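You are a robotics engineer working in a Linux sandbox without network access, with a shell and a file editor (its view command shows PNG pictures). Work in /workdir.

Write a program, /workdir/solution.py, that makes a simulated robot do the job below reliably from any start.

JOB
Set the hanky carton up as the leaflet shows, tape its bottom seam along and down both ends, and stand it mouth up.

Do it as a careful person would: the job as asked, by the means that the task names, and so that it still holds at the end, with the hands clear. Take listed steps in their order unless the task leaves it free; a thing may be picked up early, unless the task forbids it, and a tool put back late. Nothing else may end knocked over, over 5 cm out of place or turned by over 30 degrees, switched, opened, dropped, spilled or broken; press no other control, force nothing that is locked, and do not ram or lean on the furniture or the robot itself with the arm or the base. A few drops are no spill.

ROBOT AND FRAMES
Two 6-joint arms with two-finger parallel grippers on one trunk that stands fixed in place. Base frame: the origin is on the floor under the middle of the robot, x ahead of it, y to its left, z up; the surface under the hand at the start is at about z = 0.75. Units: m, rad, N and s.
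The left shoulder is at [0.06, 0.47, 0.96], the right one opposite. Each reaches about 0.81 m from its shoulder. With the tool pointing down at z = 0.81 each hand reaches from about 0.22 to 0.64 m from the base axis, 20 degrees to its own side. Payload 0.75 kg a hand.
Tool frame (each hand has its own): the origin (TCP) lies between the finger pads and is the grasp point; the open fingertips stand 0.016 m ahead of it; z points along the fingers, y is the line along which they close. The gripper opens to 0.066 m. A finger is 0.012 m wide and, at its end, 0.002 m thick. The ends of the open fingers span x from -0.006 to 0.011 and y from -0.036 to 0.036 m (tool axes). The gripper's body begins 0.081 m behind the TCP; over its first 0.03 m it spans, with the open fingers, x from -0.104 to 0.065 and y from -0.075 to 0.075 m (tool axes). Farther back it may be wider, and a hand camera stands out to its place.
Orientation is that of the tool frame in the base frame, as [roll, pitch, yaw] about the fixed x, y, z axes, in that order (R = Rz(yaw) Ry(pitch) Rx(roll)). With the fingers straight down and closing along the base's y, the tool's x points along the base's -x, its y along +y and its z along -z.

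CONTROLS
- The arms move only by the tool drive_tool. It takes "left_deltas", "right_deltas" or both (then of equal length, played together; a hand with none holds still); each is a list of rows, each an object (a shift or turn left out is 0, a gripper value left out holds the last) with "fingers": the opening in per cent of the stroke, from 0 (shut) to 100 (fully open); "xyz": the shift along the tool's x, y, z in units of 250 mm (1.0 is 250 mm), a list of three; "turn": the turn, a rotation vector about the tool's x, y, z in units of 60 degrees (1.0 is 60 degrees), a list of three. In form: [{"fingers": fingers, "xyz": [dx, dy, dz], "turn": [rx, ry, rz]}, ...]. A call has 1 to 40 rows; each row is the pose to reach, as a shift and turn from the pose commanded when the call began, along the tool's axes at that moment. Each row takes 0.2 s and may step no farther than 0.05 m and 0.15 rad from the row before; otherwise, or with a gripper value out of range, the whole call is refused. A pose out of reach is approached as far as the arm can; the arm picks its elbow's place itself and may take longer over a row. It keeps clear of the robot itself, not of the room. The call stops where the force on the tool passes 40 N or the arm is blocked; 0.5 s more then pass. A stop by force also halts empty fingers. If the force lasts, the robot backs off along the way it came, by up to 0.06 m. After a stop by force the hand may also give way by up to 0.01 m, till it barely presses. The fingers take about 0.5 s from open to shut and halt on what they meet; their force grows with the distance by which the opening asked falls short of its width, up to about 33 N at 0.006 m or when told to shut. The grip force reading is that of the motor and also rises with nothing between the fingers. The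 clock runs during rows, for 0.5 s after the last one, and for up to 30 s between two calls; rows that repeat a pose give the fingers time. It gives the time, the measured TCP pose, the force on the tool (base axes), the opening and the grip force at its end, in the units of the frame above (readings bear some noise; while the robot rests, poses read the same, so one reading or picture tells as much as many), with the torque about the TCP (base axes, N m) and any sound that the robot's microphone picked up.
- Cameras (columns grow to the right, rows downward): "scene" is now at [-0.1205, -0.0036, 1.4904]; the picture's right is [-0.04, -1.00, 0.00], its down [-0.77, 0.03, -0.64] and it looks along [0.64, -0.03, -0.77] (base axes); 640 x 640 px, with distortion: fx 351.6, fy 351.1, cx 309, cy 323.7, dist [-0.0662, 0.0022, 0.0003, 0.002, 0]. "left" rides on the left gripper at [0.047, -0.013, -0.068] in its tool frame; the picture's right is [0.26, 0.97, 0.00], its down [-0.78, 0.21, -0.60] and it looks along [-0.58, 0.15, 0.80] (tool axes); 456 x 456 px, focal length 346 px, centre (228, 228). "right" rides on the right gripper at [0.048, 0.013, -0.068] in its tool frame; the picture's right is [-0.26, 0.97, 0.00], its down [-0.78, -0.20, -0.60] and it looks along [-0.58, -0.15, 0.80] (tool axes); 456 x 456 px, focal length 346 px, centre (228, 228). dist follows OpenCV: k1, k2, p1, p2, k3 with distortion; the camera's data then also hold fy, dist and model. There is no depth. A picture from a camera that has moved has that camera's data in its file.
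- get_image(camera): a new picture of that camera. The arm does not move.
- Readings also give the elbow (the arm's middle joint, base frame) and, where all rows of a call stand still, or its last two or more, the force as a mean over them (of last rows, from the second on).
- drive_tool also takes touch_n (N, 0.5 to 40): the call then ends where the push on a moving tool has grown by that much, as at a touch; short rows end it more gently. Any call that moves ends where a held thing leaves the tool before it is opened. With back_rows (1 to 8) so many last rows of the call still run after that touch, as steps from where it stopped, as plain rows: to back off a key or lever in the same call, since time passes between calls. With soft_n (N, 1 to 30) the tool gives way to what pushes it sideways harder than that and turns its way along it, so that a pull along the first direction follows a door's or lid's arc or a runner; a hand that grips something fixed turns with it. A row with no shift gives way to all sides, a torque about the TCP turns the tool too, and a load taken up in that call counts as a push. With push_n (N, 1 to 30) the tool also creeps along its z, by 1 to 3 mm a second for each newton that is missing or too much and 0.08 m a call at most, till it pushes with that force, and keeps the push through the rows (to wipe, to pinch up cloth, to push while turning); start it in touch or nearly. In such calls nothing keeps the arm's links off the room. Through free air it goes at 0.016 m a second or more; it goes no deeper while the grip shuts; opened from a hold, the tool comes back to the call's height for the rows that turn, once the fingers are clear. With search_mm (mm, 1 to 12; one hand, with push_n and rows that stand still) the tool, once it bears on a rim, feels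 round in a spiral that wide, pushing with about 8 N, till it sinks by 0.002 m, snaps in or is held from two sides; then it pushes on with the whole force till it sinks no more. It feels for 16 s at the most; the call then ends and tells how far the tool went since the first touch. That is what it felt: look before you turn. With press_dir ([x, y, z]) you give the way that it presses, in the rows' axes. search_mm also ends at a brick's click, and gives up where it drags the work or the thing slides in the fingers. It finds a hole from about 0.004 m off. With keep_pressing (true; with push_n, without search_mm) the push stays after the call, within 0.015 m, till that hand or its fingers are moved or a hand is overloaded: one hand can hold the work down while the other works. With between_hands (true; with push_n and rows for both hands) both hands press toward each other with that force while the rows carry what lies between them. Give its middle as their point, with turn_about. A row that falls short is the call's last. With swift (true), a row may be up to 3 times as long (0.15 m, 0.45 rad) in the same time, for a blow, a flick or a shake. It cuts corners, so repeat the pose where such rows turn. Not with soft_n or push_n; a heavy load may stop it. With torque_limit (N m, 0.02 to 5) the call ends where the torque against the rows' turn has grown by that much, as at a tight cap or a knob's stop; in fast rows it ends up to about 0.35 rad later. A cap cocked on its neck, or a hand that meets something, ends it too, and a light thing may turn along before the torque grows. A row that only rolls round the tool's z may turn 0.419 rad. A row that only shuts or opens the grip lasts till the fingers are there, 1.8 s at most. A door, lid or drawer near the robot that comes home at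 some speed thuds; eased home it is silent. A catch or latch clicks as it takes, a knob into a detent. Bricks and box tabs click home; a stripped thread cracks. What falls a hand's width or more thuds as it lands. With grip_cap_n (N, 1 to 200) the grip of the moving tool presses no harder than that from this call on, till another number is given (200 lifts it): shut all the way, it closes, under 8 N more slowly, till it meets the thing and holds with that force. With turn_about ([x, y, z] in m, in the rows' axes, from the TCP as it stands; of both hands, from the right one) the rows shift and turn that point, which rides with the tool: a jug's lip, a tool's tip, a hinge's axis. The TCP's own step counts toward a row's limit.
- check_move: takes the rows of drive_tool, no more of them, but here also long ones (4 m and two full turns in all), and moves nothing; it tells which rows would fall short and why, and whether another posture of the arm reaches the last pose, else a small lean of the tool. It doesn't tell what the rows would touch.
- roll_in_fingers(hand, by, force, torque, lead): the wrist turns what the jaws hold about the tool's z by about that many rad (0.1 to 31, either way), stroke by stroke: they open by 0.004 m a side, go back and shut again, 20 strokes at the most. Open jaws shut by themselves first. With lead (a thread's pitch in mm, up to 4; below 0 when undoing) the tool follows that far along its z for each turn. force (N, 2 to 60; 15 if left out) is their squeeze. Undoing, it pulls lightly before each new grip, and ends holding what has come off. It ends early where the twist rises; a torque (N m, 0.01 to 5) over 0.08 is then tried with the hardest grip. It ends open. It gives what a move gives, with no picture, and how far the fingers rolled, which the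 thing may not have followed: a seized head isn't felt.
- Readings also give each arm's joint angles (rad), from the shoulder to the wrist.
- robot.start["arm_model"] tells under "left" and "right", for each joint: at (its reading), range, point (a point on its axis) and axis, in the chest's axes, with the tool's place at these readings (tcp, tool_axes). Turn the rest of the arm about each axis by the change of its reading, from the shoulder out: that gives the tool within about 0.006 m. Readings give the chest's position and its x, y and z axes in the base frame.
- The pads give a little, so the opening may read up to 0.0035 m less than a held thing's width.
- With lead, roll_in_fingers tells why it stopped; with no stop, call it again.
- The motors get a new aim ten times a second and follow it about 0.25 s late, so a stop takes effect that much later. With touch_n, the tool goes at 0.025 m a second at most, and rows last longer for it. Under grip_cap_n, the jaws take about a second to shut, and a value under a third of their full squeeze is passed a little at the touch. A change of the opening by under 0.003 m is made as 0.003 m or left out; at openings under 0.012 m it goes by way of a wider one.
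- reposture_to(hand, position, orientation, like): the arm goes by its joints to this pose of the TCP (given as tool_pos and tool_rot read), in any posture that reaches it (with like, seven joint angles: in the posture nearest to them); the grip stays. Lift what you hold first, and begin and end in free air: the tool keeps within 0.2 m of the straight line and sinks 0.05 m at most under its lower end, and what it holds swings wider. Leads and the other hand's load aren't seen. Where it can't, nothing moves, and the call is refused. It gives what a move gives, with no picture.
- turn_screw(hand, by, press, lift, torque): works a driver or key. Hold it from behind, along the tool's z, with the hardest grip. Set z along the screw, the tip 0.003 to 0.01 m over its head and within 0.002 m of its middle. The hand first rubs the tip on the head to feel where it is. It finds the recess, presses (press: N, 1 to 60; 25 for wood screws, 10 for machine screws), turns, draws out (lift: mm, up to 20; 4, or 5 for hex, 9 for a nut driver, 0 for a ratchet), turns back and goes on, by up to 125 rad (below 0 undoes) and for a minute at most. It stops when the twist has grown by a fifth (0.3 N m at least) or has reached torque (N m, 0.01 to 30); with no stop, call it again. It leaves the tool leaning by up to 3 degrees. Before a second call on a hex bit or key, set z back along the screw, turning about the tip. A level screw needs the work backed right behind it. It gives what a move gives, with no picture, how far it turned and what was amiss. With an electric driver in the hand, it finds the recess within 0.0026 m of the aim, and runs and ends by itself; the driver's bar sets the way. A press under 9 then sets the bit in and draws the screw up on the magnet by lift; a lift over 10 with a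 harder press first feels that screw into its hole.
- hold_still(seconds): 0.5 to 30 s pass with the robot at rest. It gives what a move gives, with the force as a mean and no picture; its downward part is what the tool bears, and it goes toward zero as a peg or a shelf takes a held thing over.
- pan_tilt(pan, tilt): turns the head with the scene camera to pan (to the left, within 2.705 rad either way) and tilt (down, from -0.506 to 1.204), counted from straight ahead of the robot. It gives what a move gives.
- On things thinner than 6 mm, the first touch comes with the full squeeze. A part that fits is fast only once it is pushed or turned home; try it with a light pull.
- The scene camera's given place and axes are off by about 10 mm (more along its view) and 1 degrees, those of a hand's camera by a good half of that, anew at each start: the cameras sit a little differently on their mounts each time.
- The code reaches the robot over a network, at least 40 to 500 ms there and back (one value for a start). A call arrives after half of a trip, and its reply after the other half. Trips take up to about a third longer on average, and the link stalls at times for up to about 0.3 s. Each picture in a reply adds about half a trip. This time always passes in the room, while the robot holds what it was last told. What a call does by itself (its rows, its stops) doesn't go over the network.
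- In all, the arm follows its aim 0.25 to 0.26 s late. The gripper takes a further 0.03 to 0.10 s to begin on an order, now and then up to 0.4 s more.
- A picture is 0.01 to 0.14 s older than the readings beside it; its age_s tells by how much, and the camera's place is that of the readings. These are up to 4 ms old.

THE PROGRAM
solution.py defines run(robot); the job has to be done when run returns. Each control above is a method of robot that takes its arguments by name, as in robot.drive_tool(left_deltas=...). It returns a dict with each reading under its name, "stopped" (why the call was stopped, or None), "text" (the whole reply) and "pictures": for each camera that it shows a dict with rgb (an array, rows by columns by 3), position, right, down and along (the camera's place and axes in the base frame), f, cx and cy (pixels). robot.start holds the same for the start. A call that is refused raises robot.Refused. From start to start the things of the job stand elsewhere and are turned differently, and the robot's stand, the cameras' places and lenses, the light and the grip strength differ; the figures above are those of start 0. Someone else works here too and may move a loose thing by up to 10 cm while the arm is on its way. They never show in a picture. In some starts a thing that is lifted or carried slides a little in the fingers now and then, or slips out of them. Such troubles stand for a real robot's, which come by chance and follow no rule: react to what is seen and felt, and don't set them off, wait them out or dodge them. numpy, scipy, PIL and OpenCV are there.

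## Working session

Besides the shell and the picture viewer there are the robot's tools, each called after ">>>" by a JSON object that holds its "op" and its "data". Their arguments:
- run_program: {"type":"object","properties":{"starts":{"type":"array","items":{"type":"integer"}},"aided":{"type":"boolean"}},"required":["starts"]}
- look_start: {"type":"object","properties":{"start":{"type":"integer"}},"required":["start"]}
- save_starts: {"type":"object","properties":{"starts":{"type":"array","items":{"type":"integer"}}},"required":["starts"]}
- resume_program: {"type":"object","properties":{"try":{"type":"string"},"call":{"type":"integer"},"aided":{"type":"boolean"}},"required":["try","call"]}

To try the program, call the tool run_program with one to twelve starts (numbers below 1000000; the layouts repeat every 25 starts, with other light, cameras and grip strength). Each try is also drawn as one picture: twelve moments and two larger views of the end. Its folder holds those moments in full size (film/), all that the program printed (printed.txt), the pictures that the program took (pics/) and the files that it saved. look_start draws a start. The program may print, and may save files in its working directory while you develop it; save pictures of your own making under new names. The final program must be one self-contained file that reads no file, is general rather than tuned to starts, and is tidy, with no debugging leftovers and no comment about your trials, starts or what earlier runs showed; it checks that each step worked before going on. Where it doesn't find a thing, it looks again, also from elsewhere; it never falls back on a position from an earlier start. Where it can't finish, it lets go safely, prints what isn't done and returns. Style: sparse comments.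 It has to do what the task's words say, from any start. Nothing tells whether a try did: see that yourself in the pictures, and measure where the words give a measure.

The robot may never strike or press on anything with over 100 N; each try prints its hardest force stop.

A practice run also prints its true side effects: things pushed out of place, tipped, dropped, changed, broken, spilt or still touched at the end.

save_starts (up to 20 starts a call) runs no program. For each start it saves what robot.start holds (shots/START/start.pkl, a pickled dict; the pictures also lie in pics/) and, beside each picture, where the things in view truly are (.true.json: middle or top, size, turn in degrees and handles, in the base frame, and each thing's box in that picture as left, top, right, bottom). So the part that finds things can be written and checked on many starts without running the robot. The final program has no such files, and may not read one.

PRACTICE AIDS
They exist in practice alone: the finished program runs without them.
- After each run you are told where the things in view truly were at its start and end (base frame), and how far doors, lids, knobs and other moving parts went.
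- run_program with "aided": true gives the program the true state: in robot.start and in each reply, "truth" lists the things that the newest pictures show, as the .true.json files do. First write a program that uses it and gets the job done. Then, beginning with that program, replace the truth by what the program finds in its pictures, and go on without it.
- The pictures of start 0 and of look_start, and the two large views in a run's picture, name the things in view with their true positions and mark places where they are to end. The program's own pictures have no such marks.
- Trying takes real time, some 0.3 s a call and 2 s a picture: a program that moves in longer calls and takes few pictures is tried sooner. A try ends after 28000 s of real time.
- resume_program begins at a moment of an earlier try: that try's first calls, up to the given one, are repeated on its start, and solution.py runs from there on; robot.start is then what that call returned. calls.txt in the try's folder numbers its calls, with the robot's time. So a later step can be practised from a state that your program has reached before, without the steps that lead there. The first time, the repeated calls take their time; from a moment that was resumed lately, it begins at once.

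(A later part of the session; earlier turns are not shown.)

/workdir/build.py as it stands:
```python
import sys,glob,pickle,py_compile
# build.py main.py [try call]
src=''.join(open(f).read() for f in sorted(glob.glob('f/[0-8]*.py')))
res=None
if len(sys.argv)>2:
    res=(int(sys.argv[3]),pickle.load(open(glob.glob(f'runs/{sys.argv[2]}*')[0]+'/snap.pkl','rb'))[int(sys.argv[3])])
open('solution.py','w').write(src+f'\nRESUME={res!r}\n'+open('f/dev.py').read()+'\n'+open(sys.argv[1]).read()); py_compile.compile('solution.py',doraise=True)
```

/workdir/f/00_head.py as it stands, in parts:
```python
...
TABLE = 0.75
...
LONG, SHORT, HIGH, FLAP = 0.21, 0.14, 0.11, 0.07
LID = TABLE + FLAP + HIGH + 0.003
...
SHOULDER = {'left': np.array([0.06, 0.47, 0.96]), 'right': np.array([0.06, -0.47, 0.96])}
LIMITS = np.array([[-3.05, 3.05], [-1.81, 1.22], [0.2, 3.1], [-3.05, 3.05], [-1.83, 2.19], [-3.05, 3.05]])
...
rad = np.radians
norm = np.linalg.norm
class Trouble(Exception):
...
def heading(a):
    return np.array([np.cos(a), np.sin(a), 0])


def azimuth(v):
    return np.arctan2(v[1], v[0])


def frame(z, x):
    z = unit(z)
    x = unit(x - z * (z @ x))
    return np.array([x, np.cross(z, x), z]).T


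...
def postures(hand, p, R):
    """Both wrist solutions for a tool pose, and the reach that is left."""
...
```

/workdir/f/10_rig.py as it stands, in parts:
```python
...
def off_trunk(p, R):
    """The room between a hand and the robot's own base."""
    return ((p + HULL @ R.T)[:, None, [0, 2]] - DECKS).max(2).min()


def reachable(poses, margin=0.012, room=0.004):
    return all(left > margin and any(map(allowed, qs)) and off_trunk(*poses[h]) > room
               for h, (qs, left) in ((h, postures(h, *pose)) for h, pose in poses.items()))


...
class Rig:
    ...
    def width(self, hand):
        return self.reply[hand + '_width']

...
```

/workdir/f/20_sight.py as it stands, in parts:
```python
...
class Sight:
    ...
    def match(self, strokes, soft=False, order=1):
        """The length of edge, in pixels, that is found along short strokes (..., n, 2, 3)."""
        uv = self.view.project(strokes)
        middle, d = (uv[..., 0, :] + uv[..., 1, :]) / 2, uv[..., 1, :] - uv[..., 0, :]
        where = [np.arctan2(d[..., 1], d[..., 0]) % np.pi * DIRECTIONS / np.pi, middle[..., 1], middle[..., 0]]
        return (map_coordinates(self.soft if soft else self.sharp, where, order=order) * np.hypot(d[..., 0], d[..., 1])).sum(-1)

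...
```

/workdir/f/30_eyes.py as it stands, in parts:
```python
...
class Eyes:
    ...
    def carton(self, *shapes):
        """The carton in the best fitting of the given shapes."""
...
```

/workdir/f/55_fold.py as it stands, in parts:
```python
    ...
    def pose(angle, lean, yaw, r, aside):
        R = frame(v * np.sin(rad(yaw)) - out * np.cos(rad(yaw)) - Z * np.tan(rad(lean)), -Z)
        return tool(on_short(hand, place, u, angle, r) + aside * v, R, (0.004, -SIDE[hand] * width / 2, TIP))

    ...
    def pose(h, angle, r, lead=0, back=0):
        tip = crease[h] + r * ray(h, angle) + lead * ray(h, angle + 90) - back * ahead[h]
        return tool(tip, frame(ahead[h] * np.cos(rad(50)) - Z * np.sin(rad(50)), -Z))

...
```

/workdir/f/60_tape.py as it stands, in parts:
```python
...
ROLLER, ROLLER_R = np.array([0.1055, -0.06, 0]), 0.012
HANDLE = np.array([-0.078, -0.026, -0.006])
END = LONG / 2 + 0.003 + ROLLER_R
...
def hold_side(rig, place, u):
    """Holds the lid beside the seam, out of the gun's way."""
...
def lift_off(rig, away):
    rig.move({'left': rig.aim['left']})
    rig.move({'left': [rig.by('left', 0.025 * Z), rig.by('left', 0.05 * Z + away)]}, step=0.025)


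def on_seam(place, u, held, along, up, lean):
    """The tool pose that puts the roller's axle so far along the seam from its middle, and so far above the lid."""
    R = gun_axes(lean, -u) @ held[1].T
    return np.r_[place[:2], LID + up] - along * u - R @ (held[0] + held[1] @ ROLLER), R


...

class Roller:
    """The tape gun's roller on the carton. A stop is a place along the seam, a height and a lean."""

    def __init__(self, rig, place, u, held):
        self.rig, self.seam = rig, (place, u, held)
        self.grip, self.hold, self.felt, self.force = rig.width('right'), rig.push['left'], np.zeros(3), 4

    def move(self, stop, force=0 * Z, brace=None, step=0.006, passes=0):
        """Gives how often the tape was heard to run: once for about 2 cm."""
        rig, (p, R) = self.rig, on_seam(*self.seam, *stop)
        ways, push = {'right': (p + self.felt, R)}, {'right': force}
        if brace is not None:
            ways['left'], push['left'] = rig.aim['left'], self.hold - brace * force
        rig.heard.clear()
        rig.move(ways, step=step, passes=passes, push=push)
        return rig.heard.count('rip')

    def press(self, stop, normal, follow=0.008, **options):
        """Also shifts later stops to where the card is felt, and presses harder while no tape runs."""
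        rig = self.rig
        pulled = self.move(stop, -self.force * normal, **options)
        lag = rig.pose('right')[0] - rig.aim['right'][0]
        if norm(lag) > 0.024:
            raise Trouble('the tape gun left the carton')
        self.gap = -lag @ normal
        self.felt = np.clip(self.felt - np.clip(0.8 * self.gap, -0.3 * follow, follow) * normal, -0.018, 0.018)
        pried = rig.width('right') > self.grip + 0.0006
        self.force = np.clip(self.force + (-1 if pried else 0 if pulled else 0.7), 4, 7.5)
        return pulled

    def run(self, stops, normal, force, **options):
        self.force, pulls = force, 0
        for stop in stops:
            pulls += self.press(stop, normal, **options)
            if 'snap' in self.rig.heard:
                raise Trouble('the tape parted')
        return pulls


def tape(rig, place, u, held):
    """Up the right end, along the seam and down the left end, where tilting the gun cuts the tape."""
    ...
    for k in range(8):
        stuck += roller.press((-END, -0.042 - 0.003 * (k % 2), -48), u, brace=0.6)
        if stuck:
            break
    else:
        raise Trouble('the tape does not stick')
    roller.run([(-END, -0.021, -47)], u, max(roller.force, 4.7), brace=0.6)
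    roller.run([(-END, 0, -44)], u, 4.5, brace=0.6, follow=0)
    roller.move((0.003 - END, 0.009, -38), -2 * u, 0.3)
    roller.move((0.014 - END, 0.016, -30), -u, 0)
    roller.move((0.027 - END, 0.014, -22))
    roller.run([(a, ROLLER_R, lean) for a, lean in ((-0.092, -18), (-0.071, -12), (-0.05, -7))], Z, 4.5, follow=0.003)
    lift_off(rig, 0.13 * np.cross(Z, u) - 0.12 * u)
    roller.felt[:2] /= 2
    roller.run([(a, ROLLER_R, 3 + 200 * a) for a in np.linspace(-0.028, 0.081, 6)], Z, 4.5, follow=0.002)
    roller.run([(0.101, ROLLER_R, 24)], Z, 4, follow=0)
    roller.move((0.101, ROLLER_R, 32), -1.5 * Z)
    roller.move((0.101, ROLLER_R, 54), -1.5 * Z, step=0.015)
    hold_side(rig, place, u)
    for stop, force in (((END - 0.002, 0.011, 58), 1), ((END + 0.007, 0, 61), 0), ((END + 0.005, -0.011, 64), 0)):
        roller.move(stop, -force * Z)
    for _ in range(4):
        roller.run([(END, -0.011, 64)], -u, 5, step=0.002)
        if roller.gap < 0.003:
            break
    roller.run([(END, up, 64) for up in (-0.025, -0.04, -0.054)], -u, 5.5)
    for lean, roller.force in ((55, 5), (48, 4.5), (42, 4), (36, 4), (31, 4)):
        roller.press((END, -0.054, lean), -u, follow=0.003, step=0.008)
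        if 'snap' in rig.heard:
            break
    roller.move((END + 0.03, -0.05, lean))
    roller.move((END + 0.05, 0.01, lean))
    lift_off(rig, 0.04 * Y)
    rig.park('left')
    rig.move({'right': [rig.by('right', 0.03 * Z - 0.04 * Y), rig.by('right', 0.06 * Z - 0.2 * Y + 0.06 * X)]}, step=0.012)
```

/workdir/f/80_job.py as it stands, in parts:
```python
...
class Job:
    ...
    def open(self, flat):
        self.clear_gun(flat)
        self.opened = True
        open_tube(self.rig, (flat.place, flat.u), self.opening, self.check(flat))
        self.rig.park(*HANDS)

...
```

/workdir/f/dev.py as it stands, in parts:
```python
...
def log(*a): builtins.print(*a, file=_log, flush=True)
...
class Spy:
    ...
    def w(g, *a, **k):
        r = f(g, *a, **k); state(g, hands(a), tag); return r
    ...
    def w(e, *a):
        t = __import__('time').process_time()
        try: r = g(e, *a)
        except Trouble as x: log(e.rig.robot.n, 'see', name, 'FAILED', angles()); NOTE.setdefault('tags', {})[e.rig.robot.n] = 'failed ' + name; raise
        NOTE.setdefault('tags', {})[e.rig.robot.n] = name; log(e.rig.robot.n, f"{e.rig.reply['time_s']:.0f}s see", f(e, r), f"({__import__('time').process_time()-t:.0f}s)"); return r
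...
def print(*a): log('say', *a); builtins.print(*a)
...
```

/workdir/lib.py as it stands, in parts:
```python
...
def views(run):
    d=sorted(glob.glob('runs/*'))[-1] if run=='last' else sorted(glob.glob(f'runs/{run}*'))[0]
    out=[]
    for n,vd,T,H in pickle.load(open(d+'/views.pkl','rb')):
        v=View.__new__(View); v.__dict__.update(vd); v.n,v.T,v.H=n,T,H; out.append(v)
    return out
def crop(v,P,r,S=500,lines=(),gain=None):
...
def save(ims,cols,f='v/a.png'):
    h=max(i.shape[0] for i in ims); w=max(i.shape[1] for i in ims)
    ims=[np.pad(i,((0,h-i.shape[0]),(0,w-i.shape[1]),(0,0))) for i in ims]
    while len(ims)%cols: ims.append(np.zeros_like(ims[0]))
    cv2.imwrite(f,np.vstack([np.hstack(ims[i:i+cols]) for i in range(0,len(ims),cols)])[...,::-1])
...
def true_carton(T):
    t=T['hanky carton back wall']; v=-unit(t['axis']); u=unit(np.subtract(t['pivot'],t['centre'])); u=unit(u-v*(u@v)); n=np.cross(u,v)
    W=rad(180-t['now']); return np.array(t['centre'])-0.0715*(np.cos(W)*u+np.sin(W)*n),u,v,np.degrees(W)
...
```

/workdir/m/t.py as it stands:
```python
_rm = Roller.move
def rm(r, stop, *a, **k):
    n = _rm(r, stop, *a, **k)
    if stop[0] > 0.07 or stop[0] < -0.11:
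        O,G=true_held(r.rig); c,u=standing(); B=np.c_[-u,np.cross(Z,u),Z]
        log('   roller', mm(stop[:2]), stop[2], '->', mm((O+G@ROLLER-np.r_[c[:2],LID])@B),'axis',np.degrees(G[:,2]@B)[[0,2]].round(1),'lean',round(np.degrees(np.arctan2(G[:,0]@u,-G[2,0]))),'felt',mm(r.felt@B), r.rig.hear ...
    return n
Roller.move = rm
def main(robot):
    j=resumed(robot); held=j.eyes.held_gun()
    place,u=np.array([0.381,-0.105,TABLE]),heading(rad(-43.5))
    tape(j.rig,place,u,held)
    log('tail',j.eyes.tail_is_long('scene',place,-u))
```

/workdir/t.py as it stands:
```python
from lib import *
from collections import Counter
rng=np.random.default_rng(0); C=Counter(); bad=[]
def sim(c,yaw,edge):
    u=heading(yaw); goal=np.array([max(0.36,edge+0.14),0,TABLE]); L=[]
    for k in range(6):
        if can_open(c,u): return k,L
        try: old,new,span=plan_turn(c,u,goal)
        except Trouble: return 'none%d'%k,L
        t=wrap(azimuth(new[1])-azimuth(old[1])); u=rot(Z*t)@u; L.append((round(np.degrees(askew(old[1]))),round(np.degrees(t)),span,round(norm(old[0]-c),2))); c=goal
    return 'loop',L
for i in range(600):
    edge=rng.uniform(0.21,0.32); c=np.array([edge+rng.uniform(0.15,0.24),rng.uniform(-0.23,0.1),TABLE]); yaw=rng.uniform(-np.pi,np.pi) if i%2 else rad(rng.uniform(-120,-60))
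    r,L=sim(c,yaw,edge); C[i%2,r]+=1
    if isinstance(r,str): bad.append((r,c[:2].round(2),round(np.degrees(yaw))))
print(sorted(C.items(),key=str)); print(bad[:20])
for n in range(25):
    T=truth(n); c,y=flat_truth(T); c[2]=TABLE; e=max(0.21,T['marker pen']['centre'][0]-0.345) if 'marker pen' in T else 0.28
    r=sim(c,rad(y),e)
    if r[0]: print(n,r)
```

```bash
cd /workdir && cat t7.py | head -40; n=$(grep -A1 -- '-- tape' runs/080_start119/log.txt | sed -n 2p | cut -d' ' -f1); for s in 102 106 107 110 114 115 117 118 119; do d=runs/080_start$s; n=$(grep -A1 -- '-- tape$' $d/log.txt | sed -n 2p | cut -d' ' -f1); echo "$s | $(awk -v a=$n '$1+0>=a && $1+0<a+13 && $4 ~ /^r\[/' $d/log.txt | sed 's/.* e\[[-0-9]* [-0-9]* \([-0-9]*\)\] F[^]]*\] p\([0-9.]*\) w\([0-9.]*\) T[0-9.]* \([a-z,]*\).*/\2\4(\1)/' | tr '\n' ' ') $(grep 'say contrast' $d/log.txt | awk 'NF<9' | cut -c14- | tail -2| tr '\n' ' ')"; done
```

```text
from lib import *
def held(t):
    g=frame([np.sin(rad(t)),0,-np.cos(rad(t))],X); return -HANDLE@g,g.T
stops=[(-END-0.022,-0.042,-48),(-END,-0.042,-48),(-END,0,-44),(-0.05,0.012,-7),(0.101,0.012,54),(END,-0.011,64),(END,-0.054,64),(END,-0.054,31),(END+0.05,0.01,36)]
def marg(h,pose):
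    qs,left=postures(h,*pose); m=max(min((q-LIMITS[:,0]).min(),(LIMITS[:,1]-q).min()) for q in qs); return left,m,off_trunk(*pose)
def lefts(place,u):
    v=np.cross(Z,u); out=[]
    R = frame(u * np.cos(rad(42)) - Z * np.sin(rad(42)), -Z); tip = np.r_[(place - 0.035 * u)[:2], LID]; out+= [tool(tip+0.075*Z,R)]
    R = frame(rot(Z * rad(28)) @ -v - Z * np.tan(rad(38)), -Z); tip = np.r_[(place - 0.015 * u + 0.03 * v)[:2], LID]; out+=[tool(tip+0.035*Z,R)]
    R = rot(u * rad(-4)) @ frame(-Z * np.cos(rad(38)) + u * np.sin(rad(38)), -u); p=place - 0.04 * u + (SHORT / 2 + 0.005) * v + (2 * FLAP + HIGH - 0.022) * Z; out+=[(p+0.008*Z,R),(p+0.055*Z,R)]
    ah=unit(u-0.4*v); cr=place+v*(SHORT/2+0.011)+Z*(FLAP+HIGH+0.002)
    for a,r,b in ((-18,0.11,0.03),(-25,0.058,0),(80,0.05,0)):
        out+=[tool(cr+r*(Z*np.cos(rad(a))+v*-1*np.sin(rad(a)))-b*ah,frame(ah*np.cos(rad(50))-Z*np.sin(rad(50)),-Z))]
    out+=[at_corners(place,diagonal(u),CORNER_HEIGHT,0,g)['left'] for g in (0.06,0)]
    return out
for x,y,d in [(0.39,-0.095,89),(0.42,-0.123,89),(0.42,-0.123,88)]:
    place=np.array([x,y,TABLE]); u=heading(azimuth(place-SHOULDER['right'])-rad(d))
    print(x,y,d,'yaw',round(np.degrees(azimuth(u))))
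    for t in (28,51):
        m=np.array([marg('right',on_seam(place,u,held(t),*s)) for s in stops]); print('  t',t,'reach',(m[:,0]*1000).round().astype(int),'joint',m[:,1].min().round(2),'deck',(m[:,2].min()*1000).round())
    m=np.array([marg('left',p) for p in lefts(place,u)]); print('  left',(m[:,0]*1000).round().astype(int),'joint',m[:,1].min().round(2),'deck',(m[:,2].min()*1000).round())
102 | 0.0(2) 2.0rip(-4) 4.0(-3) 4.7(-1) 4.5rip(3) 2.0(1) 1.0(1) 0.0(3) 4.5(-1) 5.2rip(-0) 5.2rip(-0)  [0.75 0.81 0.76 0.05] [0.31 0.45 0.57 0.01] 
106 | 0.0(1) 2.0(-3) 4.0rip(-1) 4.7(-2) 4.5rip(2) 2.0(-0) 1.0(2) 0.0(3) 4.5(-2) 5.2rip(-1) 5.2rip(0)  [0.06 0.03 0.02 0.01] [0.27 0.21 0.26 0.03] 
107 | 0.0(1) 2.0(-2) 4.0rip(-1) 4.7rip(-2) 4.5(3) 2.0(-0) 1.0(2) 0.0(4) 4.5rip(-3) 4.5rip(-1) 4.5rip,rip(0)  [0.8  0.91 0.83 0.05] [0.15 0.18 0.14 0.01] 
110 | 0.0(3) 2.0(-6) 4.0rip(1) 4.7(-4) 4.5rip(3) 2.0(-3) 1.0(2) 0.0(1) 4.5(-1) 5.2rip(-0) 5.2rip(0)  [0.67 0.78 0.7  0.06] [0.42 0.51 0.74 0.01] 
114 | 0.0(2) 2.0(-6) 4.0(0) 4.7(4) 5.4(2) 6.1rip(-1) 6.1rip(-4) 4.5rip(2) 2.0(-2) 1.0(0) 0.0(2) 4.5(-1) 5.2rip(-0)  [0.71 0.71 0.65 0.07] [0.1  0.21 0.33 0.01] 
115 | 0.0(3) 2.0(-4) 4.0rip(-3) 4.7rip(-3) 4.5(-1) 2.0(3) 1.0(2) 0.0(3) 4.5rip(1) 4.5rip(0) 4.5rip,rip(-0)  [0.69 0.75 0.72 0.06] [0.35 0.62 0.67 0.01] 
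117 | 0.0(-3) 2.0(-7) 4.0rip(-5) 4.7(-6) 4.5rip(-1) 2.0(-5) 1.0(-4) 0.0(-3) 4.5(-4) 5.2rip(-1) 5.2rip,rip(1)  [0.93 0.96 0.88 0.05] [0.24 0.38 0.56 0.01] 
118 | 0.0(3) 2.0(-5) 4.0(-3) 4.7(4) 5.4(4) 6.1rip(0) 6.1rip(-3) 4.5(1) 2.0(-1) 1.0(2) 0.0(2) 4.5rip(-2) 4.5rip(-1)  [0.58 0.83 0.7  0.05] [0.23 0.45 0.59 0.02] 
119 | 0.0(1) 2.0(-2) 4.0rip(-2) 4.7(-2) 4.5rip(0) 2.0(1) 1.0(3) 0.0(3) 4.5(-4) 5.2rip(-2) 5.2rip(-0)  [0.72 0.78 0.71 0.04] [0.41 0.65 0.01 0.02] 
```

```bash
cd /workdir && cat > t7.py <<'E'
from lib import *
def held(t):
    g=frame([np.sin(rad(t)),0,-np.cos(rad(t))],X); return -HANDLE@g,g.T
stops=[(-END-0.022,-0.042,-48),(-END-0.022,-0.054,-48),(-END,-0.054,-48),(-END,-0.054,-54),(0.101,0.012,54),(END+0.007,0,61),(END+0.007,0,70),(END,-0.011,64),(END,-0.011,72),(END,-0.011,80),(END,-0.054,64),(END,-0.054,72),(END,-0.054,80),(END+0.05,0.01,36)]
def marg(h,pose):
    qs,left=postures(h,*pose); m=max(min((q-LIMITS[:,0]).min(),(LIMITS[:,1]-q).min()) for q in qs); return left,m,off_trunk(*pose)
for x in (0.395,0.42):
  b=np.arccos((x-0.06)/0.502); p0=np.r_[SHOULDER['right'][:2],TABLE]+0.502*heading(b)
  for d,dy in ((0,0),((-0.012,-0.01,0),-3),((0.012,0.012,0),3)):
    place=p0+d; u=heading(b-rad(89-dy))
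    print(place[:2],'yaw',round(np.degrees(azimuth(u))))
    for t in (30,51):
        m=np.array([marg('right',on_seam(place,u,held(t),*s)) for s in stops]); print('  t',t,'reach',(m[:,0]*1000).round().astype(int),'joint',m[:,1].min().round(2),m[:,1].argmin(),'deck',(m[:,2].min()*1000).round())
E
python3 t7.py
```

```text
[ 0.395 -0.096] yaw -41
  t 30 reach [ 88  90 106  98 121 102  95 107 100  94 115 105  96 100] joint 0.41 12 deck 43.0
  t 51 reach [19 22 37 29 48 29 22 34 27 21 43 33 24 28] joint 0.14 12 deck 48.0
[ 0.383 -0.106] yaw -44
  t 30 reach [118 121 136 129 114  92  84  97  89  83 105  94  84  93] joint 0.38 12 deck 43.0
  t 51 reach [49 52 68 60 41 20 11 24 16 10 33 22 12 22] joint 0.06 12 deck 48.0
[ 0.407 -0.084] yaw -38
  t 30 reach [ 56  58  75  66 127 110 104 115 109 104 124 115 106 105] joint 0.42 3 deck 43.0
  t 51 reach [-12  -9   7  -2  54  38  31  43  37  32  52  43  34  33] joint -0.0 3 deck 48.0
[ 0.42 -0.12] yaw -45
  t 30 reach [ 88  90 106  98 121 102  95 107 100  94 115 105  96 100] joint 0.41 12 deck 43.0
  t 51 reach [19 22 37 29 48 29 22 34 27 21 43 33 24 28] joint 0.14 12 deck 48.0
[ 0.408 -0.13 ] yaw -48
  t 30 reach [118 120 136 128 114  93  84  98  90  83 106  95  85  93] joint 0.38 12 deck 43.0
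  t 51 reach [49 51 67 59 42 20 12 25 17 11 34 23 13 22] joint 0.07 12 deck 48.0
[ 0.432 -0.108] yaw -42
  t 30 reach [ 57  59  75  67 126 109 103 115 109 103 123 114 105 104] joint 0.42 3 deck 43.0
  t 51 reach [-11  -9   7  -2  54  37  30  42  36  31  51  42  33  33] joint -0.0 3 deck 48.0
```

```bash
cd /workdir && cp -r f f_old4 && python3 - <<'E'
s=open('f/60_tape.py').read()
old=s[s.index("        pried = rig.width('right')"):s.index("    roller.move((0.003 - END, 0.009, -38)")]
new='''        pried = rig.width('right') > self.grip + 0.0012
        self.force = np.clip(self.force + (-1 if pried else 0 if pulled else 0.7), 4, 9.5)
        return pulled

    def run(self, stops, normal, force, until=None, **options):
        """Presses along the stops, then on at the last one until the tape has run that often since it was last counted."""
        self.force, (along, up, lean) = force, stops[-1]
        for k, stop in enumerate(stops + [(along, up - 0.003 * (k % 2), lean) for k in range(1, 9)]):
            if k >= len(stops) and self.pulls >= until:
                return
            self.press(stop, normal, **options)
            if 'snap' in self.rig.heard:
                raise Trouble('the tape parted')
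        raise Trouble('the tape does not stick')


def tape(rig, place, u, held):
    """Up the right end, along the seam and down the left end, where tilting the gun cuts the tape."""
    roller, before = Roller(rig, place, u, held), (-END - 0.022, -0.052, -50)
    if not reachable({'right': on_seam(place, u, held, *before)}, 0.004):
        raise Trouble('the tape gun has turned in the hand')
    roller.move(before, step=0.02, passes=1)
    roller.move((-END, -0.052, -50), -2 * u, 0.6)
    roller.run([(-END, -0.052, -50)], u, 4, brace=0.6)
    roller.run([(-END, -0.036, -49), (-END, -0.02, -47)], u, max(roller.force, 4.7), brace=0.6)
    roller.run([(-END, 0, -44)], u, 4.5, brace=0.6, follow=0)
'''
E
grep -n "def run" -A10 f/60_tape.py
```

```text
129:    def run(self, stops, normal, force, **options):
130-        self.force, pulls = force, 0
131-        for stop in stops:
132-            pulls += self.press(stop, normal, **options)
133-            if 'snap' in self.rig.heard:
134-                raise Trouble('the tape parted')
135-        return pulls
136-
137-
138-def tape(rig, place, u, held):
139-    """Up the right end, along the seam and down the left end, where tilting the gun cuts the tape."""
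```

```bash
cd /workdir && python3 - <<'E'
s=open('f/60_tape.py').read()
a=s.index("        pried = rig.width('right')"); b=s.index("    roller.move((0.003 - END, 0.009, -38)")
s=s[:a]+'''        pried = rig.width('right') > self.grip + 0.0012
        self.force = np.clip(self.force + (-1 if pried else 0 if pulled else 0.7), 4, 9.5)
        return pulled

    def run(self, stops, normal, force, **options):
        self.force, pulls = force, 0
        for stop in stops:
            pulls += self.press(stop, normal, **options)
            if 'snap' in self.rig.heard:
                raise Trouble('the tape parted')
        return pulls

    def insist(self, stop, normal, **options):
        """Rubs on an end wall until tape runs."""
        along, up, lean = stop
        return any(self.run([(along, up - 0.003 * (k % 2), lean)], normal, self.force, **options) for k in range(8))


def tape(rig, place, u, held):
    """Up the right end, along the seam and down the left end, where tilting the gun cuts the tape."""
    roller, start, before = Roller(rig, place, u, held), (-END, -0.052, -50), (-END - 0.022, -0.052, -50)
    if not reachable({'right': on_seam(place, u, held, *before)}, 0.004):
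        raise Trouble('the tape gun has turned in the hand')
    roller.move(before, step=0.02, passes=1)
    if not roller.move(start, -2 * u, 0.6) + roller.insist(start, u, brace=0.6):
        raise Trouble('the tape does not stick')
    roller.run([(-END, -0.036, -49), (-END, -0.02, -47)], u, max(roller.force, 4.7), brace=0.6)
    roller.run([(-END, 0, -44)], u, 4.5, brace=0.6, follow=0)
'''+s[b:]
s=s.replace('''    if not roller.move(start, -2 * u, 0.6) + roller.insist(start, u, brace=0.6):
''','''    if not roller.move(start, -2 * u, 0.6) and not roller.insist(start, u, brace=0.6):
''')
a=s.index("    for stop, force in (((END - 0.002"); b=s.index("        roller.press((END, -0.054, lean)")
s=s[:a]+'''    for stop, force in (((END - 0.002, 0.011, 58), 1), ((END + 0.007, 0, 66), 0), ((END + 0.005, -0.011, 74), 0)):
        roller.move(stop, -force * Z)
    pulls = 0
    for _ in range(4):
        pulls += roller.run([(END, -0.011, 74)], -u, 5.5, step=0.002)
        if roller.gap < 0.003:
            break
    if not pulls + roller.run([(END, -0.025, 74)], -u, 6):
        roller.insist((END, -0.025, 74), -u)
    if not roller.run([(END, -0.04, 74), (END, -0.054, 74)], -u, roller.force):
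        roller.insist((END, -0.054, 74), -u)
    for lean, roller.force in ((64, 5.5), (55, 5), (48, 4.5), (42, 4), (36, 4), (31, 4)):
'''+s[b:]
open('f/60_tape.py','w').write(s)
E
python3 build.py m/t.py 080_start106 201
```

```text
(no output)
```

>>> {"op": "resume_program", "data": {"try": "080_start106", "call": 201, "aided": true}}

```text
start 106: the program ran to its end; ended at 457 s after 16 calls; force stops 0; side effects: hanky carton back bottom is still touched; hanky carton front bottom is still touched; tape gun is still touched; picture: runs/084_start106/film.png
truly, at the start (base frame, m): hanky carton middle [0.466, 0.077, 0.751], turned -97.0 degrees; hanky carton back bottom flap middle [0.359, -0.05, 0.76], turned to 0.0 degrees (shut 90.0, open 0.0); hanky carton back wall middle [0.449, -0.062, 0.76], turned to 178.0 degrees (shut 90.0, open 0.0); hanky carton back top flap middle [0.538, -0.073, 0.76], turned to 0.0 degrees (shut 90.0, open 0.0); hanky carton front bottom flap middle [0.377, 0.089, 0.751], turned to 0.0 degrees (shut 90.0, open 0.0); hanky carton left bottom flap middle [0.384, 0.123, 0.757], turned to 0.0 degrees (shut 90.0, open 0.0); hanky carton left wall middle [0.471, 0.112, 0.757], turned to 2.0 degrees (shut 90.0, open 0.0); blue tape gun middle [0.466, -0.352, 0.779], turned 8.0 degrees; hanky carton front top flap middle [0.556, 0.066, 0.751], turned to 0.0 degrees (shut 90.0, open 0.0); hanky carton left top flap middle [0.557, 0.101, 0.757], turned to 0.0 degrees (shut 90.0, open 0.0); marker pen middle [0.605, 0.375, 0.759], turned 7.0 degrees; new tape roll middle [0.605, 0.465, 0.774], turned -90.0 degrees
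truly, at the end (base frame, m): hanky carton middle [0.329, -0.152, 0.875], turned -43.0 degrees; hanky carton left bottom flap middle [0.326, -0.054, 0.926], turned to 91.1 degrees (shut 90.0, open 0.0); hanky carton front bottom flap middle [0.353, -0.126, 0.93], turned to 90.4 degrees (shut 90.0, open 0.0); hanky carton back bottom flap middle [0.405, -0.076, 0.93], turned to 89.8 degrees (shut 90.0, open 0.0); blue tape gun middle [0.561, -0.273, 1.002], turned 137.0 degrees; hanky carton left wall middle [0.3, -0.029, 0.875], turned to 88.0 degrees (shut 90.0, open 0.0); hanky carton left top flap middle [0.3, -0.029, 0.788], turned to -0.0 degrees (shut 90.0, open 0.0); hanky carton front top flap middle [0.329, -0.152, 0.785], turned to 1.1 degrees (shut 90.0, open 0.0); used tissue carton first short base flap middle [0.842, -0.357, 0.818], turned to -8.8 degrees (shut 90.0, open 0.0); flat cup carton first short base flap middle [0.814, -0.371, 0.786], turned to 0.1 degrees (shut 90.0, open 0.0); used tissue carton second long base flap middle [0.839, -0.38, 0.808], turned to -0.0 degrees (shut 90.0, open 0.0); flat biscuit carton first short base flap middle [0.83, -0.37, 0.792], turned to 0.1 degrees (shut 90.0, open 0.0); flat cup carton second long base flap middle [0.814, -0.406, 0.783], turned to 0.0 degrees (shut 90.0, open 0.0); flat biscuit carton second long base flap middle [0.827, -0.399, 0.789], turned to 0.0 degrees (shut 90.0, open 0.0); flat sock carton second long base flap middle [0.815, -0.411, 0.777], turned to -0.0 degrees (shut 90.0, open 0.0); flat candle carton second long base flap middle [0.825, -0.403, 0.758], turned to -0.0 degrees (shut 90.0, open 0.0)
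truly, parts that move: hanky carton back bottom flap turns from 90 (shut) to 0 (open) degrees: 0 at the start, 0 to 90.4 on the way, 89.8 at the end; hanky carton back wall turns from 90 (shut) to 0 (open) degrees: 178 at the start, 178 to 178 on the way, 178 at the end; hanky carton back top flap turns from 90 (shut) to 0 (open) degrees: 0 at the start, 0 to 0 on the way, 0 at the end; hanky carton front bottom flap turns from 90 (shut) to 0 (open) degrees: 0 at the start, 0 to 90.4 on the way, 90.4 at the end; hanky carton left bottom flap turns from 90 (shut) to 0 (open) degrees: 0 at the start, 0 to 91.1 on the way, 91.1 at the end; hanky carton left wall turns from 90 (shut) to 0 (open) degrees: 2 at the start, 2 to 88 on the way, 88 at the end; hanky carton front top flap turns from 90 (shut) to 0 (open) degrees: 0 at the start, 0 to 1.1 on the way, 1.1 at the end; hanky carton left top flap turns from 90 (shut) to 0 (open) degrees: 0 at the start, 0 to 0 on the way, -0 at the end
```

```bash
cd /workdir && cat > RL <<'E'
#!/bin/bash
grep -E 'roller|held|tail|contrast| m r' $(ls -d /workdir/runs/$1* | tail -1)/log.txt | tr -s ' ' | awk '/roller/{print $0 " |" p " " h; next} /rot \[/{sub(/.*rot/,""); h=$0; next} / m r/{match($0,/p[0-9.]+ w[0-9.]+/); p=substr($0,RSTART,RLENGTH); next} {print}' | sed "s/ roller //; s/axis \[[^]]*\] //; s/'//g" | cut -c1-150
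E
chmod +x RL; ./RL 084
```

```text
204 443s see held [1 -0 1] [-0.8 19.5 0.1] (2s)
[-142 -52] -50 -> [-141 -2 -51] lean -49 felt [0 0 0] [] |p0.0 w21.9  [-0.4 19.3 1. ]
[-120 -52] -50 -> [-120 -1 -58] lean -49 felt [0 0 0] [] |p2.0 w21.9  [-0.2 19.2 1.4]
[-120 -52] -50 -> [-120 -3 -54] lean -49 felt [0 0 0] [rip] |p4.0 w21.9  [-1.5 18.8 1.3]
[-120 -36] -49 -> [-120 -2 -38] lean -48 felt [-0 -0 0] [] |p4.7 w21.9  [ 0.2 19.3 1.4]
[-120 -20] -47 -> [-120 -1 -23] lean -46 felt [-0 -0 0] [] |p5.4 w22.0  [ 0.2 19.4 1.7]
[-120 0] -44 -> [-115 -1 3] lean -44 felt [-0 -0 0] [snap, rip] |p4.5 w22.0  [-0.2 19.2 2.1]
```

```bash
cd /workdir && grep -l 'parted' runs/*/log.txt runs/*/printed.txt | head; for d in runs/*; do [ -f $d/log.txt ] || continue; awk -v d=$(basename $d) '/^-- tape$/{k=0;on=1} /^-- hold_side/{on=0} on&&/ m r/{k++} on&&/!!.*snap/{print d, "stop", k+1}' $d/log.txt; done | head -20; grep ' m r' runs/084_start106/log.txt | cut -c1-140; ls runs | wc -l
```

```text
runs/059_start17/log.txt
runs/061_start17/log.txt
runs/084_start106/log.txt
053_start10 stop 7
055_start10 stop 11
084_start106 stop 6
206 448s m r[606 -310 975] e[-1 -0 2] F[-4 0 -3] p0.0 w21.9 T0.18  W=88 [329 -152 875] -43/90
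208 450s m r[592 -295 968] e[1 -0 -5] F[10 -2 -6] p2.0 w21.9 T0.38  l[346 -74 950] e[-1 0 1] F[-0 -0 20] W=88 [329 -152 875] -43/90
210 451s m r[591 -294 972] e[0 0 -1] F[6 -2 -6] p4.0 w21.9 T0.63 rip l[348 -72 950] e[0 2 1] F[-1 2 19] W=88 [329 -152 875] -43/90
212 453s m r[589 -295 991] e[-1 -1 -0] F[4 -2 -6] p4.7 w21.9 T0.54  l[349 -73 950] e[1 1 1] F[-2 2 16] W=88 [329 -152 875] -43/90
214 454s m r[587 -291 1012] e[0 0 -1] F[4 -2 -7] p5.4 w22.0 T0.56  l[350 -73 950] e[2 1 1] F[-2 3 17] W=88 [329 -152 875] -43/90
216 456s m r[581 -285 1044] e[-3 3 2] F[4 -2 -5] p4.5 w22.0 T0.26 snap,rip l[350 -73 950] e[2 1 1] F[0 -1 18] W=88 [329 -152 875] -43/90
131
```

```bash
cd /workdir && python3 - <<'E'
from lib import *
V=views('084')
ims=[]
for v in V[-3:]:
    c,u,_,_=true_carton(v.T); u=u*np.sign(-u[1])
    ims.append(crop(v,np.r_[c[:2],LID]+0.108*u,45,420))
save(ims,3)
E
ls runs/084_start106/film
```

```text
00_437s.png
01_443s.png
02_443s.png
03_443s.png
04_448s.png
05_450s.png
06_450s.png
07_451s.png
08_453s.png
09_455s.png
10_456s.png
11_457s.png
```

View /workdir/v/a.png

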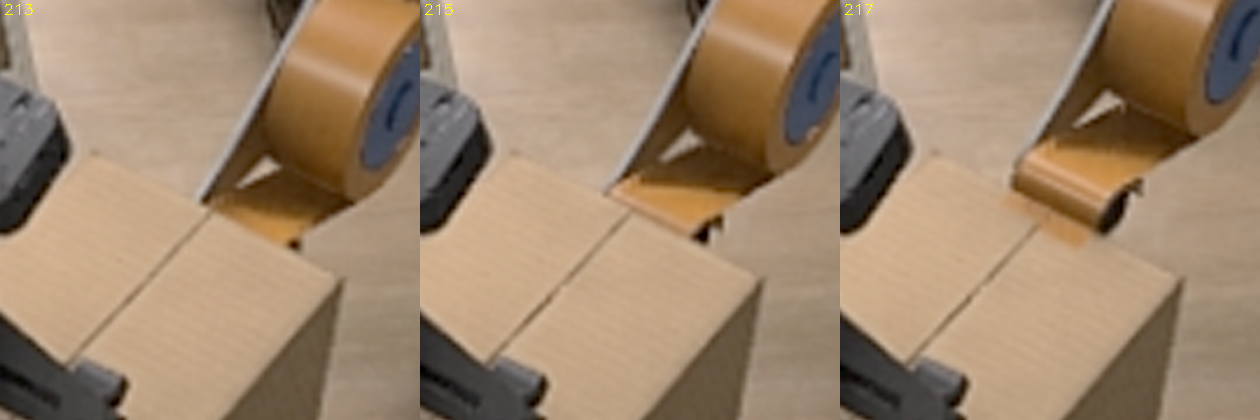

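```bash
cd /workdir && python3 build.py m/t.py 080_start106 201 && sed -i 's/roller.run(\[(-END, 0, -44)\], u, 4.5, brace=0.6, follow=0)/roller.run([(-END, -0.012, -38)], u, 2, brace=0.6, follow=0); roller.run([(-END, 0, -34)], u, 4.5, brace=0.6, follow=0); roller.run([(-END, 0, -34)], u, 6, brace=0.6, follow=0); return/' solution.py
```

```text
(no output)
```

>>> {"op": "resume_program", "data": {"try": "080_start106", "call": 201, "aided": true}}

```text
start 106: the program ran to its end; ended at 463 s after 27 calls; force stops 0; side effects: hanky carton back bottom is still touched; hanky carton front bottom is still touched; tape gun is still touched; picture: runs/085_start106/film.png
truly, at the start (base frame, m): hanky carton middle [0.466, 0.077, 0.751], turned -97.0 degrees; hanky carton back bottom flap middle [0.359, -0.05, 0.76], turned to 0.0 degrees (shut 90.0, open 0.0); hanky carton back wall middle [0.449, -0.062, 0.76], turned to 178.0 degrees (shut 90.0, open 0.0); hanky carton back top flap middle [0.538, -0.073, 0.76], turned to 0.0 degrees (shut 90.0, open 0.0); hanky carton front bottom flap middle [0.377, 0.089, 0.751], turned to 0.0 degrees (shut 90.0, open 0.0); hanky carton left bottom flap middle [0.384, 0.123, 0.757], turned to 0.0 degrees (shut 90.0, open 0.0); hanky carton left wall middle [0.471, 0.112, 0.757], turned to 2.0 degrees (shut 90.0, open 0.0); blue tape gun middle [0.466, -0.352, 0.779], turned 8.0 degrees; hanky carton front top flap middle [0.556, 0.066, 0.751], turned to 0.0 degrees (shut 90.0, open 0.0); hanky carton left top flap middle [0.557, 0.101, 0.757], turned to 0.0 degrees (shut 90.0, open 0.0); marker pen middle [0.605, 0.375, 0.759], turned 7.0 degrees; new tape roll middle [0.605, 0.465, 0.774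], turned -90.0 degrees
truly, at the end (base frame, m): hanky carton middle [0.329, -0.152, 0.875], turned -43.0 degrees; hanky carton left bottom flap middle [0.326, -0.054, 0.926], turned to 91.1 degrees (shut 90.0, open 0.0); hanky carton front bottom flap middle [0.353, -0.126, 0.93], turned to 90.4 degrees (shut 90.0, open 0.0); hanky carton back bottom flap middle [0.405, -0.076, 0.93], turned to 90.2 degrees (shut 90.0, open 0.0); blue tape gun middle [0.551, -0.264, 1.025], turned 136.0 degrees; hanky carton left wall middle [0.3, -0.029, 0.875], turned to 88.0 degrees (shut 90.0, open 0.0); hanky carton right bottom flap middle [0.432, -0.148, 0.926], turned to 90.7 degrees (shut 90.0, open 0.0); hanky carton left top flap middle [0.3, -0.029, 0.788], turned to -0.0 degrees (shut 90.0, open 0.0); hanky carton front top flap middle [0.329, -0.152, 0.785], turned to 1.1 degrees (shut 90.0, open 0.0); used tissue carton first short base flap middle [0.842, -0.357, 0.818], turned to -8.8 degrees (shut 90.0, open 0.0); flat cup carton first short base flap middle [0.814, -0.371, 0.786], turned to 0.1 degrees (shut 90.0, open 0.0); used tissue carton second long base flap middle [0.839, -0.38, 0.808], turned to -0.0 degrees (shut 90.0, open 0.0); flat biscuit carton first short base flap middle [0.83, -0.37, 0.792], turned to 0.1 degrees (shut 90.0, open 0.0); flat cup carton second long base flap middle [0.814, -0.406, 0.783], turned to 0.0 degrees (shut 90.0, open 0.0); flat biscuit carton second long base flap middle [0.827, -0.399, 0.789], turned to 0.0 degrees (shut 90.0, open 0.0); flat sock carton second long base flap middle [0.815, -0.411, 0.777], turned to -0.0 degrees (shut 90.0, open 0.0)
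truly, parts that move: hanky carton back bottom flap turns from 90 (shut) to 0 (open) degrees: 0 at the start, 0 to 90.4 on the way, 90.2 at the end; hanky carton back wall turns from 90 (shut) to 0 (open) degrees: 178 at the start, 178 to 178 on the way, 178 at the end; hanky carton back top flap turns from 90 (shut) to 0 (open) degrees: 0 at the start, 0 to 0 on the way, 0 at the end; hanky carton front bottom flap turns from 90 (shut) to 0 (open) degrees: 0 at the start, 0 to 90.4 on the way, 90.4 at the end; hanky carton left bottom flap turns from 90 (shut) to 0 (open) degrees: 0 at the start, 0 to 91.1 on the way, 91.1 at the end; hanky carton left wall turns from 90 (shut) to 0 (open) degrees: 2 at the start, 2 to 88 on the way, 88 at the end; hanky carton front top flap turns from 90 (shut) to 0 (open) degrees: 0 at the start, 0 to 1.1 on the way, 1.1 at the end; hanky carton left top flap turns from 90 (shut) to 0 (open) degrees: 0 at the start, 0 to 0 on the way, -0 at the end
```

```bash
cd /workdir && ./RL 085
```

```text
204 443s see held [1 -0 1] [-0.8 19.5 0.1] (2s)
[-142 -52] -50 -> [-143 -1 -52] lean -49 felt [0 0 0] [] |p0.0 w21.9  [-0.7 19.1 0.7]
[-120 -52] -50 -> [-119 -1 -56] lean -50 felt [0 0 0] [] |p2.0 w21.9  [-0.7 19.3 1.1]
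[-120 -52] -50 -> [-119 -1 -51] lean -50 felt [0 0 0] [] |p4.0 w21.9  [-0.5 19.5 1.1]
[-120 -55] -50 -> [-120 -0 -54] lean -49 felt [-0 -0 0] [] |p4.7 w21.9  [-1.1 19.1 1.3]
[-120 -52] -50 -> [-120 -0 -54] lean -49 felt [-0 -0 0] [] |p5.4 w21.9  [-1.2 19.1 1.2]
[-120 -55] -50 -> [-119 -1 -56] lean -49 felt [-0 -0 0] [rip] |p6.1 w21.9  [-0. 19.3 1.4]
[-120 -36] -49 -> [-119 -2 -44] lean -47 felt [0 0 0] [] |p6.1 w22.1  [ 0.7 19.7 2.6]
[-120 -20] -47 -> [-120 -2 -28] lean -44 felt [1 0 0] [rip] |p6.8 w22.3  [ 0.1 18.9 3.5]
[-120 -12] -38 -> [-120 -2 -16] lean -35 felt [2 0 0] [] |p2.0 w22.3  [-0.7 18.9 3.4]
[-120 0] -34 -> [-118 -6 -5] lean -33 felt [2 0 0] [] |p4.5 w22.3  [-1.5 19.2 3.2]
[-120 0] -34 -> [-118 1 -1] lean -32 felt [2 0 0] [] |p6.0 w22.3  [-0.2 19.7 3.2]
say contrast [0.26 0.36 0.02 0. ]
228 463s see tail True (0s)
tail True
```

```bash
cd /workdir && for r in 053_start10 055_start10 059_start17 061_start17; do echo "== $r"; grep -n -m1 -A0 'snap' runs/$r/log.txt | cut -d: -f1 | { read n; sed -n "$((n-16)),$((n+3))p" runs/$r/log.txt | grep -v '^--' | tr -s ' ' | sed 's/ l\[.*//; s/ W=.*//' | grep -v 'held: ' | cut -c1-110 | tail -11; }; done
```

```text
== 053_start10
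150 212s m r[619 -255 1014] e[1 0 0] F[8 1 -5]
151 213s m r[606 -243 1013] e[-1 2 -0] F[9 -1 -5]
152 215s m r[602 -233 1061] e[-6 12 -2] F[1 1 -6]
153 216s m r[600 -236 1067] e[-5 7 -5] F[7 0 -5]
154 217s m r[587 -234 1075] e[3 -10 -11] F[8 0 -2]
 !! 155 drive_tool heard: rip, rip
155 222s m r[421 -81 1120] e[0 -1 -9] F[2 2 -2]
156 224s m
 !! 157 drive_tool heard: snap, rip
157 229s m r[261 59 1091] e[-3 0 -8] F[-1 -5 -3]
158 233s sw
== 055_start10
 lag [-25] offset [28 9 -2 -13] ['rip', 'rip']
165 224s m r[588 -236 1018] e[5 -12 -16] F[4 -4 -2]
 lag [-23] offset [34 12 -1 -18] ['rip', 'rip']
166 226s m r[554 -210 1024] e[14 -23 -19] F[11 -3 -4]
 lag [-28] offset [45 9 5 -25] ['rip', 'rip']
167 228s m r[511 -171 1028] e[22 -30 -19] F[12 -3 -4]
 lag [-27] offset [56 -1 14 -32] ['rip', 'rip']
 !! 168 drive_tool heard: snap
168 231s m r[463 -124 1021] e[25 -29 -19] F[12 -3 -4]
 lag [-20] offset [62 -11 20 -38] ['rip', 'rip', 'snap']
169 233s m
== 059_start17
216 307s m r[302 58 1083] e[3 0 -15] F[1 -6 5]
217 309s sw
218 310s m
219 311s m
220 313s m r[284 73 1079] e[0 1 -11] F[0 -6 -2]
221 314s m r[267 89 1086] e[-3 2 1] F[-1 -8 -5]
222 316s m r[259 98 1072] e[-1 1 2] F[-0 -5 -6]
223 317s m r[255 101 1053] e[-3 1 1] F[-0 0 -2]
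 !! 224 drive_tool heard: snap, rip
224 318s m r[265 94 1049] e[3 -1 -3] F[-4 12 -3]
ENDED Trouble('the tape parted')
== 061_start17
218 309s m r[313 42 1114] e[-1 1 -3] F[-1 -6 -5] p2.0 w21.6 T0.34
219 310s m r[271 84 1072] e[-2 0 -6] F[-0 -6 -5] p2.0 w21.6 T0.35
220 313s sw
221 314s m
222 315s m
223 317s m r[258 103 1060] e[4 -1 -1] F[0 -9 -4] p1.0 w21.6 T0.27
224 319s m r[248 113 1041] e[7 -3 4] F[0 -9 -3] p0.0 w21.6 T0.17
225 320s m r[243 118 1024] e[5 -1 6] F[0 -3 -1] p0.0 w21.6 T0.29
 !! 226 drive_tool heard: snap
226 321s m r[260 110 1015] e[18 -6 -3] F[-1 6 -2] p6.0 w21.6 T0.23 snap
ENDED Trouble('the tape parted')
```

```bash
cd /workdir && python3 - <<'E'
s=open('f/60_tape.py').read()
a=s.index("class Roller:")
s=s[:a]+'''class Roller:
    """The tape gun's roller on the carton. A stop is a place along the seam, a height and a lean."""

    def __init__(self, rig, place, u, held):
        self.rig, self.seam = rig, (place, u, held)
        self.hold, self.felt, self.spot, self.laid = rig.push['left'], np.zeros(3), None, None

    def reaches(self, stop):
        return reachable({'right': on_seam(*self.seam, *stop)}, 0.006)

    def move(self, stop, force=0 * Z, brace=None, step=0.006, passes=0):
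        rig, (p, R) = self.rig, on_seam(*self.seam, *stop)
        ways, push = {'right': (p + self.felt, R)}, {'right': force}
        if brace is not None:
            ways['left'], push['left'] = rig.aim['left'], self.hold - brace * force
        rig.heard.clear()
        rig.move(ways, step=step, passes=passes, push=push)
        self.spot = np.clip(stop[:2], [ROLLER_R - END, -HIGH], [END - ROLLER_R, 0])
        if 'rip' in rig.heard:
            self.laid = self.spot

    def press(self, stop, normal, force, follow=0.008, **options):
        """Also shifts later stops to where the card is felt."""
        self.move(stop, -force * normal, **options)
        lag = self.rig.pose('right')[0] - self.rig.aim['right'][0]
        if norm(lag) > 0.024:
            raise Trouble('the tape gun left the carton')
        self.gap = -lag @ normal
        self.felt = np.clip(self.felt - np.clip(0.8 * self.gap, -0.3 * follow, follow) * normal, -0.018, 0.018)

    def run(self, stops, normal, force, **options):
        """Tape is heard to run every 2 cm; where it stays silent for longer, the roller rubs on with more force."""
        ahead = np.array([normal[2], normal @ self.seam[1], 0])
        for stop in stops:
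            for k in range(7):
                self.press(stop + 0.003 * (k % 2) * ahead, normal, force, **options)
                if 'snap' in self.rig.heard:
                    raise Trouble('the tape parted')
                if self.laid is not None and norm(self.spot - self.laid) < 0.0205:
                    break
                force = min(force + 0.8, 9.5)
            if self.laid is None:
                raise Trouble('the tape does not stick')
        return force


def tape(rig, place, u, held):
    """Up the right end, along the seam and down the left end, where tilting the gun cuts the tape."""
    roller, before = Roller(rig, place, u, held), (-END - 0.02, -0.052, -48)
    if not roller.reaches(before):
        raise Trouble('the tape gun has turned in the hand')
    steep = next(lean for lean in (-60, -56, -52, -48) if roller.reaches((-END - 0.006, -0.052, lean)))
    roller.move(before, step=0.02, passes=1)
    roller.move((-END, -0.052, steep), -2 * u, 0.6)
    force = roller.run([(-END, up, steep) for up in (-0.052, -0.039, -0.026)] + [(-END, -0.013, steep / 2 - 23)], u, 5, brace=0.6)
    roller.run([(-END, -0.001, -44)], u, min(force, 5.5), brace=0.6, follow=0)
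    roller.move((0.003 - END, 0.009, -38), -2 * u, 0.3)
    roller.move((0.014 - END, 0.016, -30), -u, 0)
    roller.move((0.027 - END, 0.014, -22))
    roller.run([(a, ROLLER_R, lean) for a, lean in ((-0.092, -18), (-0.071, -12), (-0.05, -7))], Z, 5.2, follow=0.003)
    lift_off(rig, 0.13 * np.cross(Z, u) - 0.12 * u)
    roller.felt[:2] /= 2
    roller.run([(a, ROLLER_R, 3 + 200 * a) for a in np.linspace(-0.028, 0.081, 6)], Z, 5.2, follow=0.002)
    roller.run([(0.101, ROLLER_R, 24)], Z, 4.5, follow=0)
    roller.move((0.101, ROLLER_R, 32), -1.5 * Z)
    roller.move((0.101, ROLLER_R, 54), -1.5 * Z, step=0.015)
    hold_side(rig, place, u)
    for stop, force in (((END - 0.002, 0.011, 58), 1), ((END + 0.007, 0, 66), 0), ((END + 0.005, -0.011, 74), 0)):
        roller.move(stop, -force * Z)
    for _ in range(4):
        roller.run([(END, -0.011, 74)], -u, 5.5, step=0.002)
        if roller.gap < 0.003:
            break
    roller.run([(END, up, 74) for up in (-0.022, -0.033, -0.044, -0.055)], -u, 6.5)
    for lean, force in ((64, 5.5), (55, 5), (48, 4.5), (42, 4), (36, 4), (31, 4)):
        roller.press((END, -0.055, lean), -u, force, follow=0.003, step=0.008)
        if 'snap' in rig.heard:
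            break
'''+s[s.index("    roller.move((END + 0.03, -0.05, lean))"):]
open('f/60_tape.py','w').write(s)
s=open('m/t.py').read().replace("stop[0] > 0.07 or stop[0] < -0.11","1")
open('m/t.py','w').write(s)
E
python3 build.py m/t.py 080_start106 201
```

```text
(no output)
```

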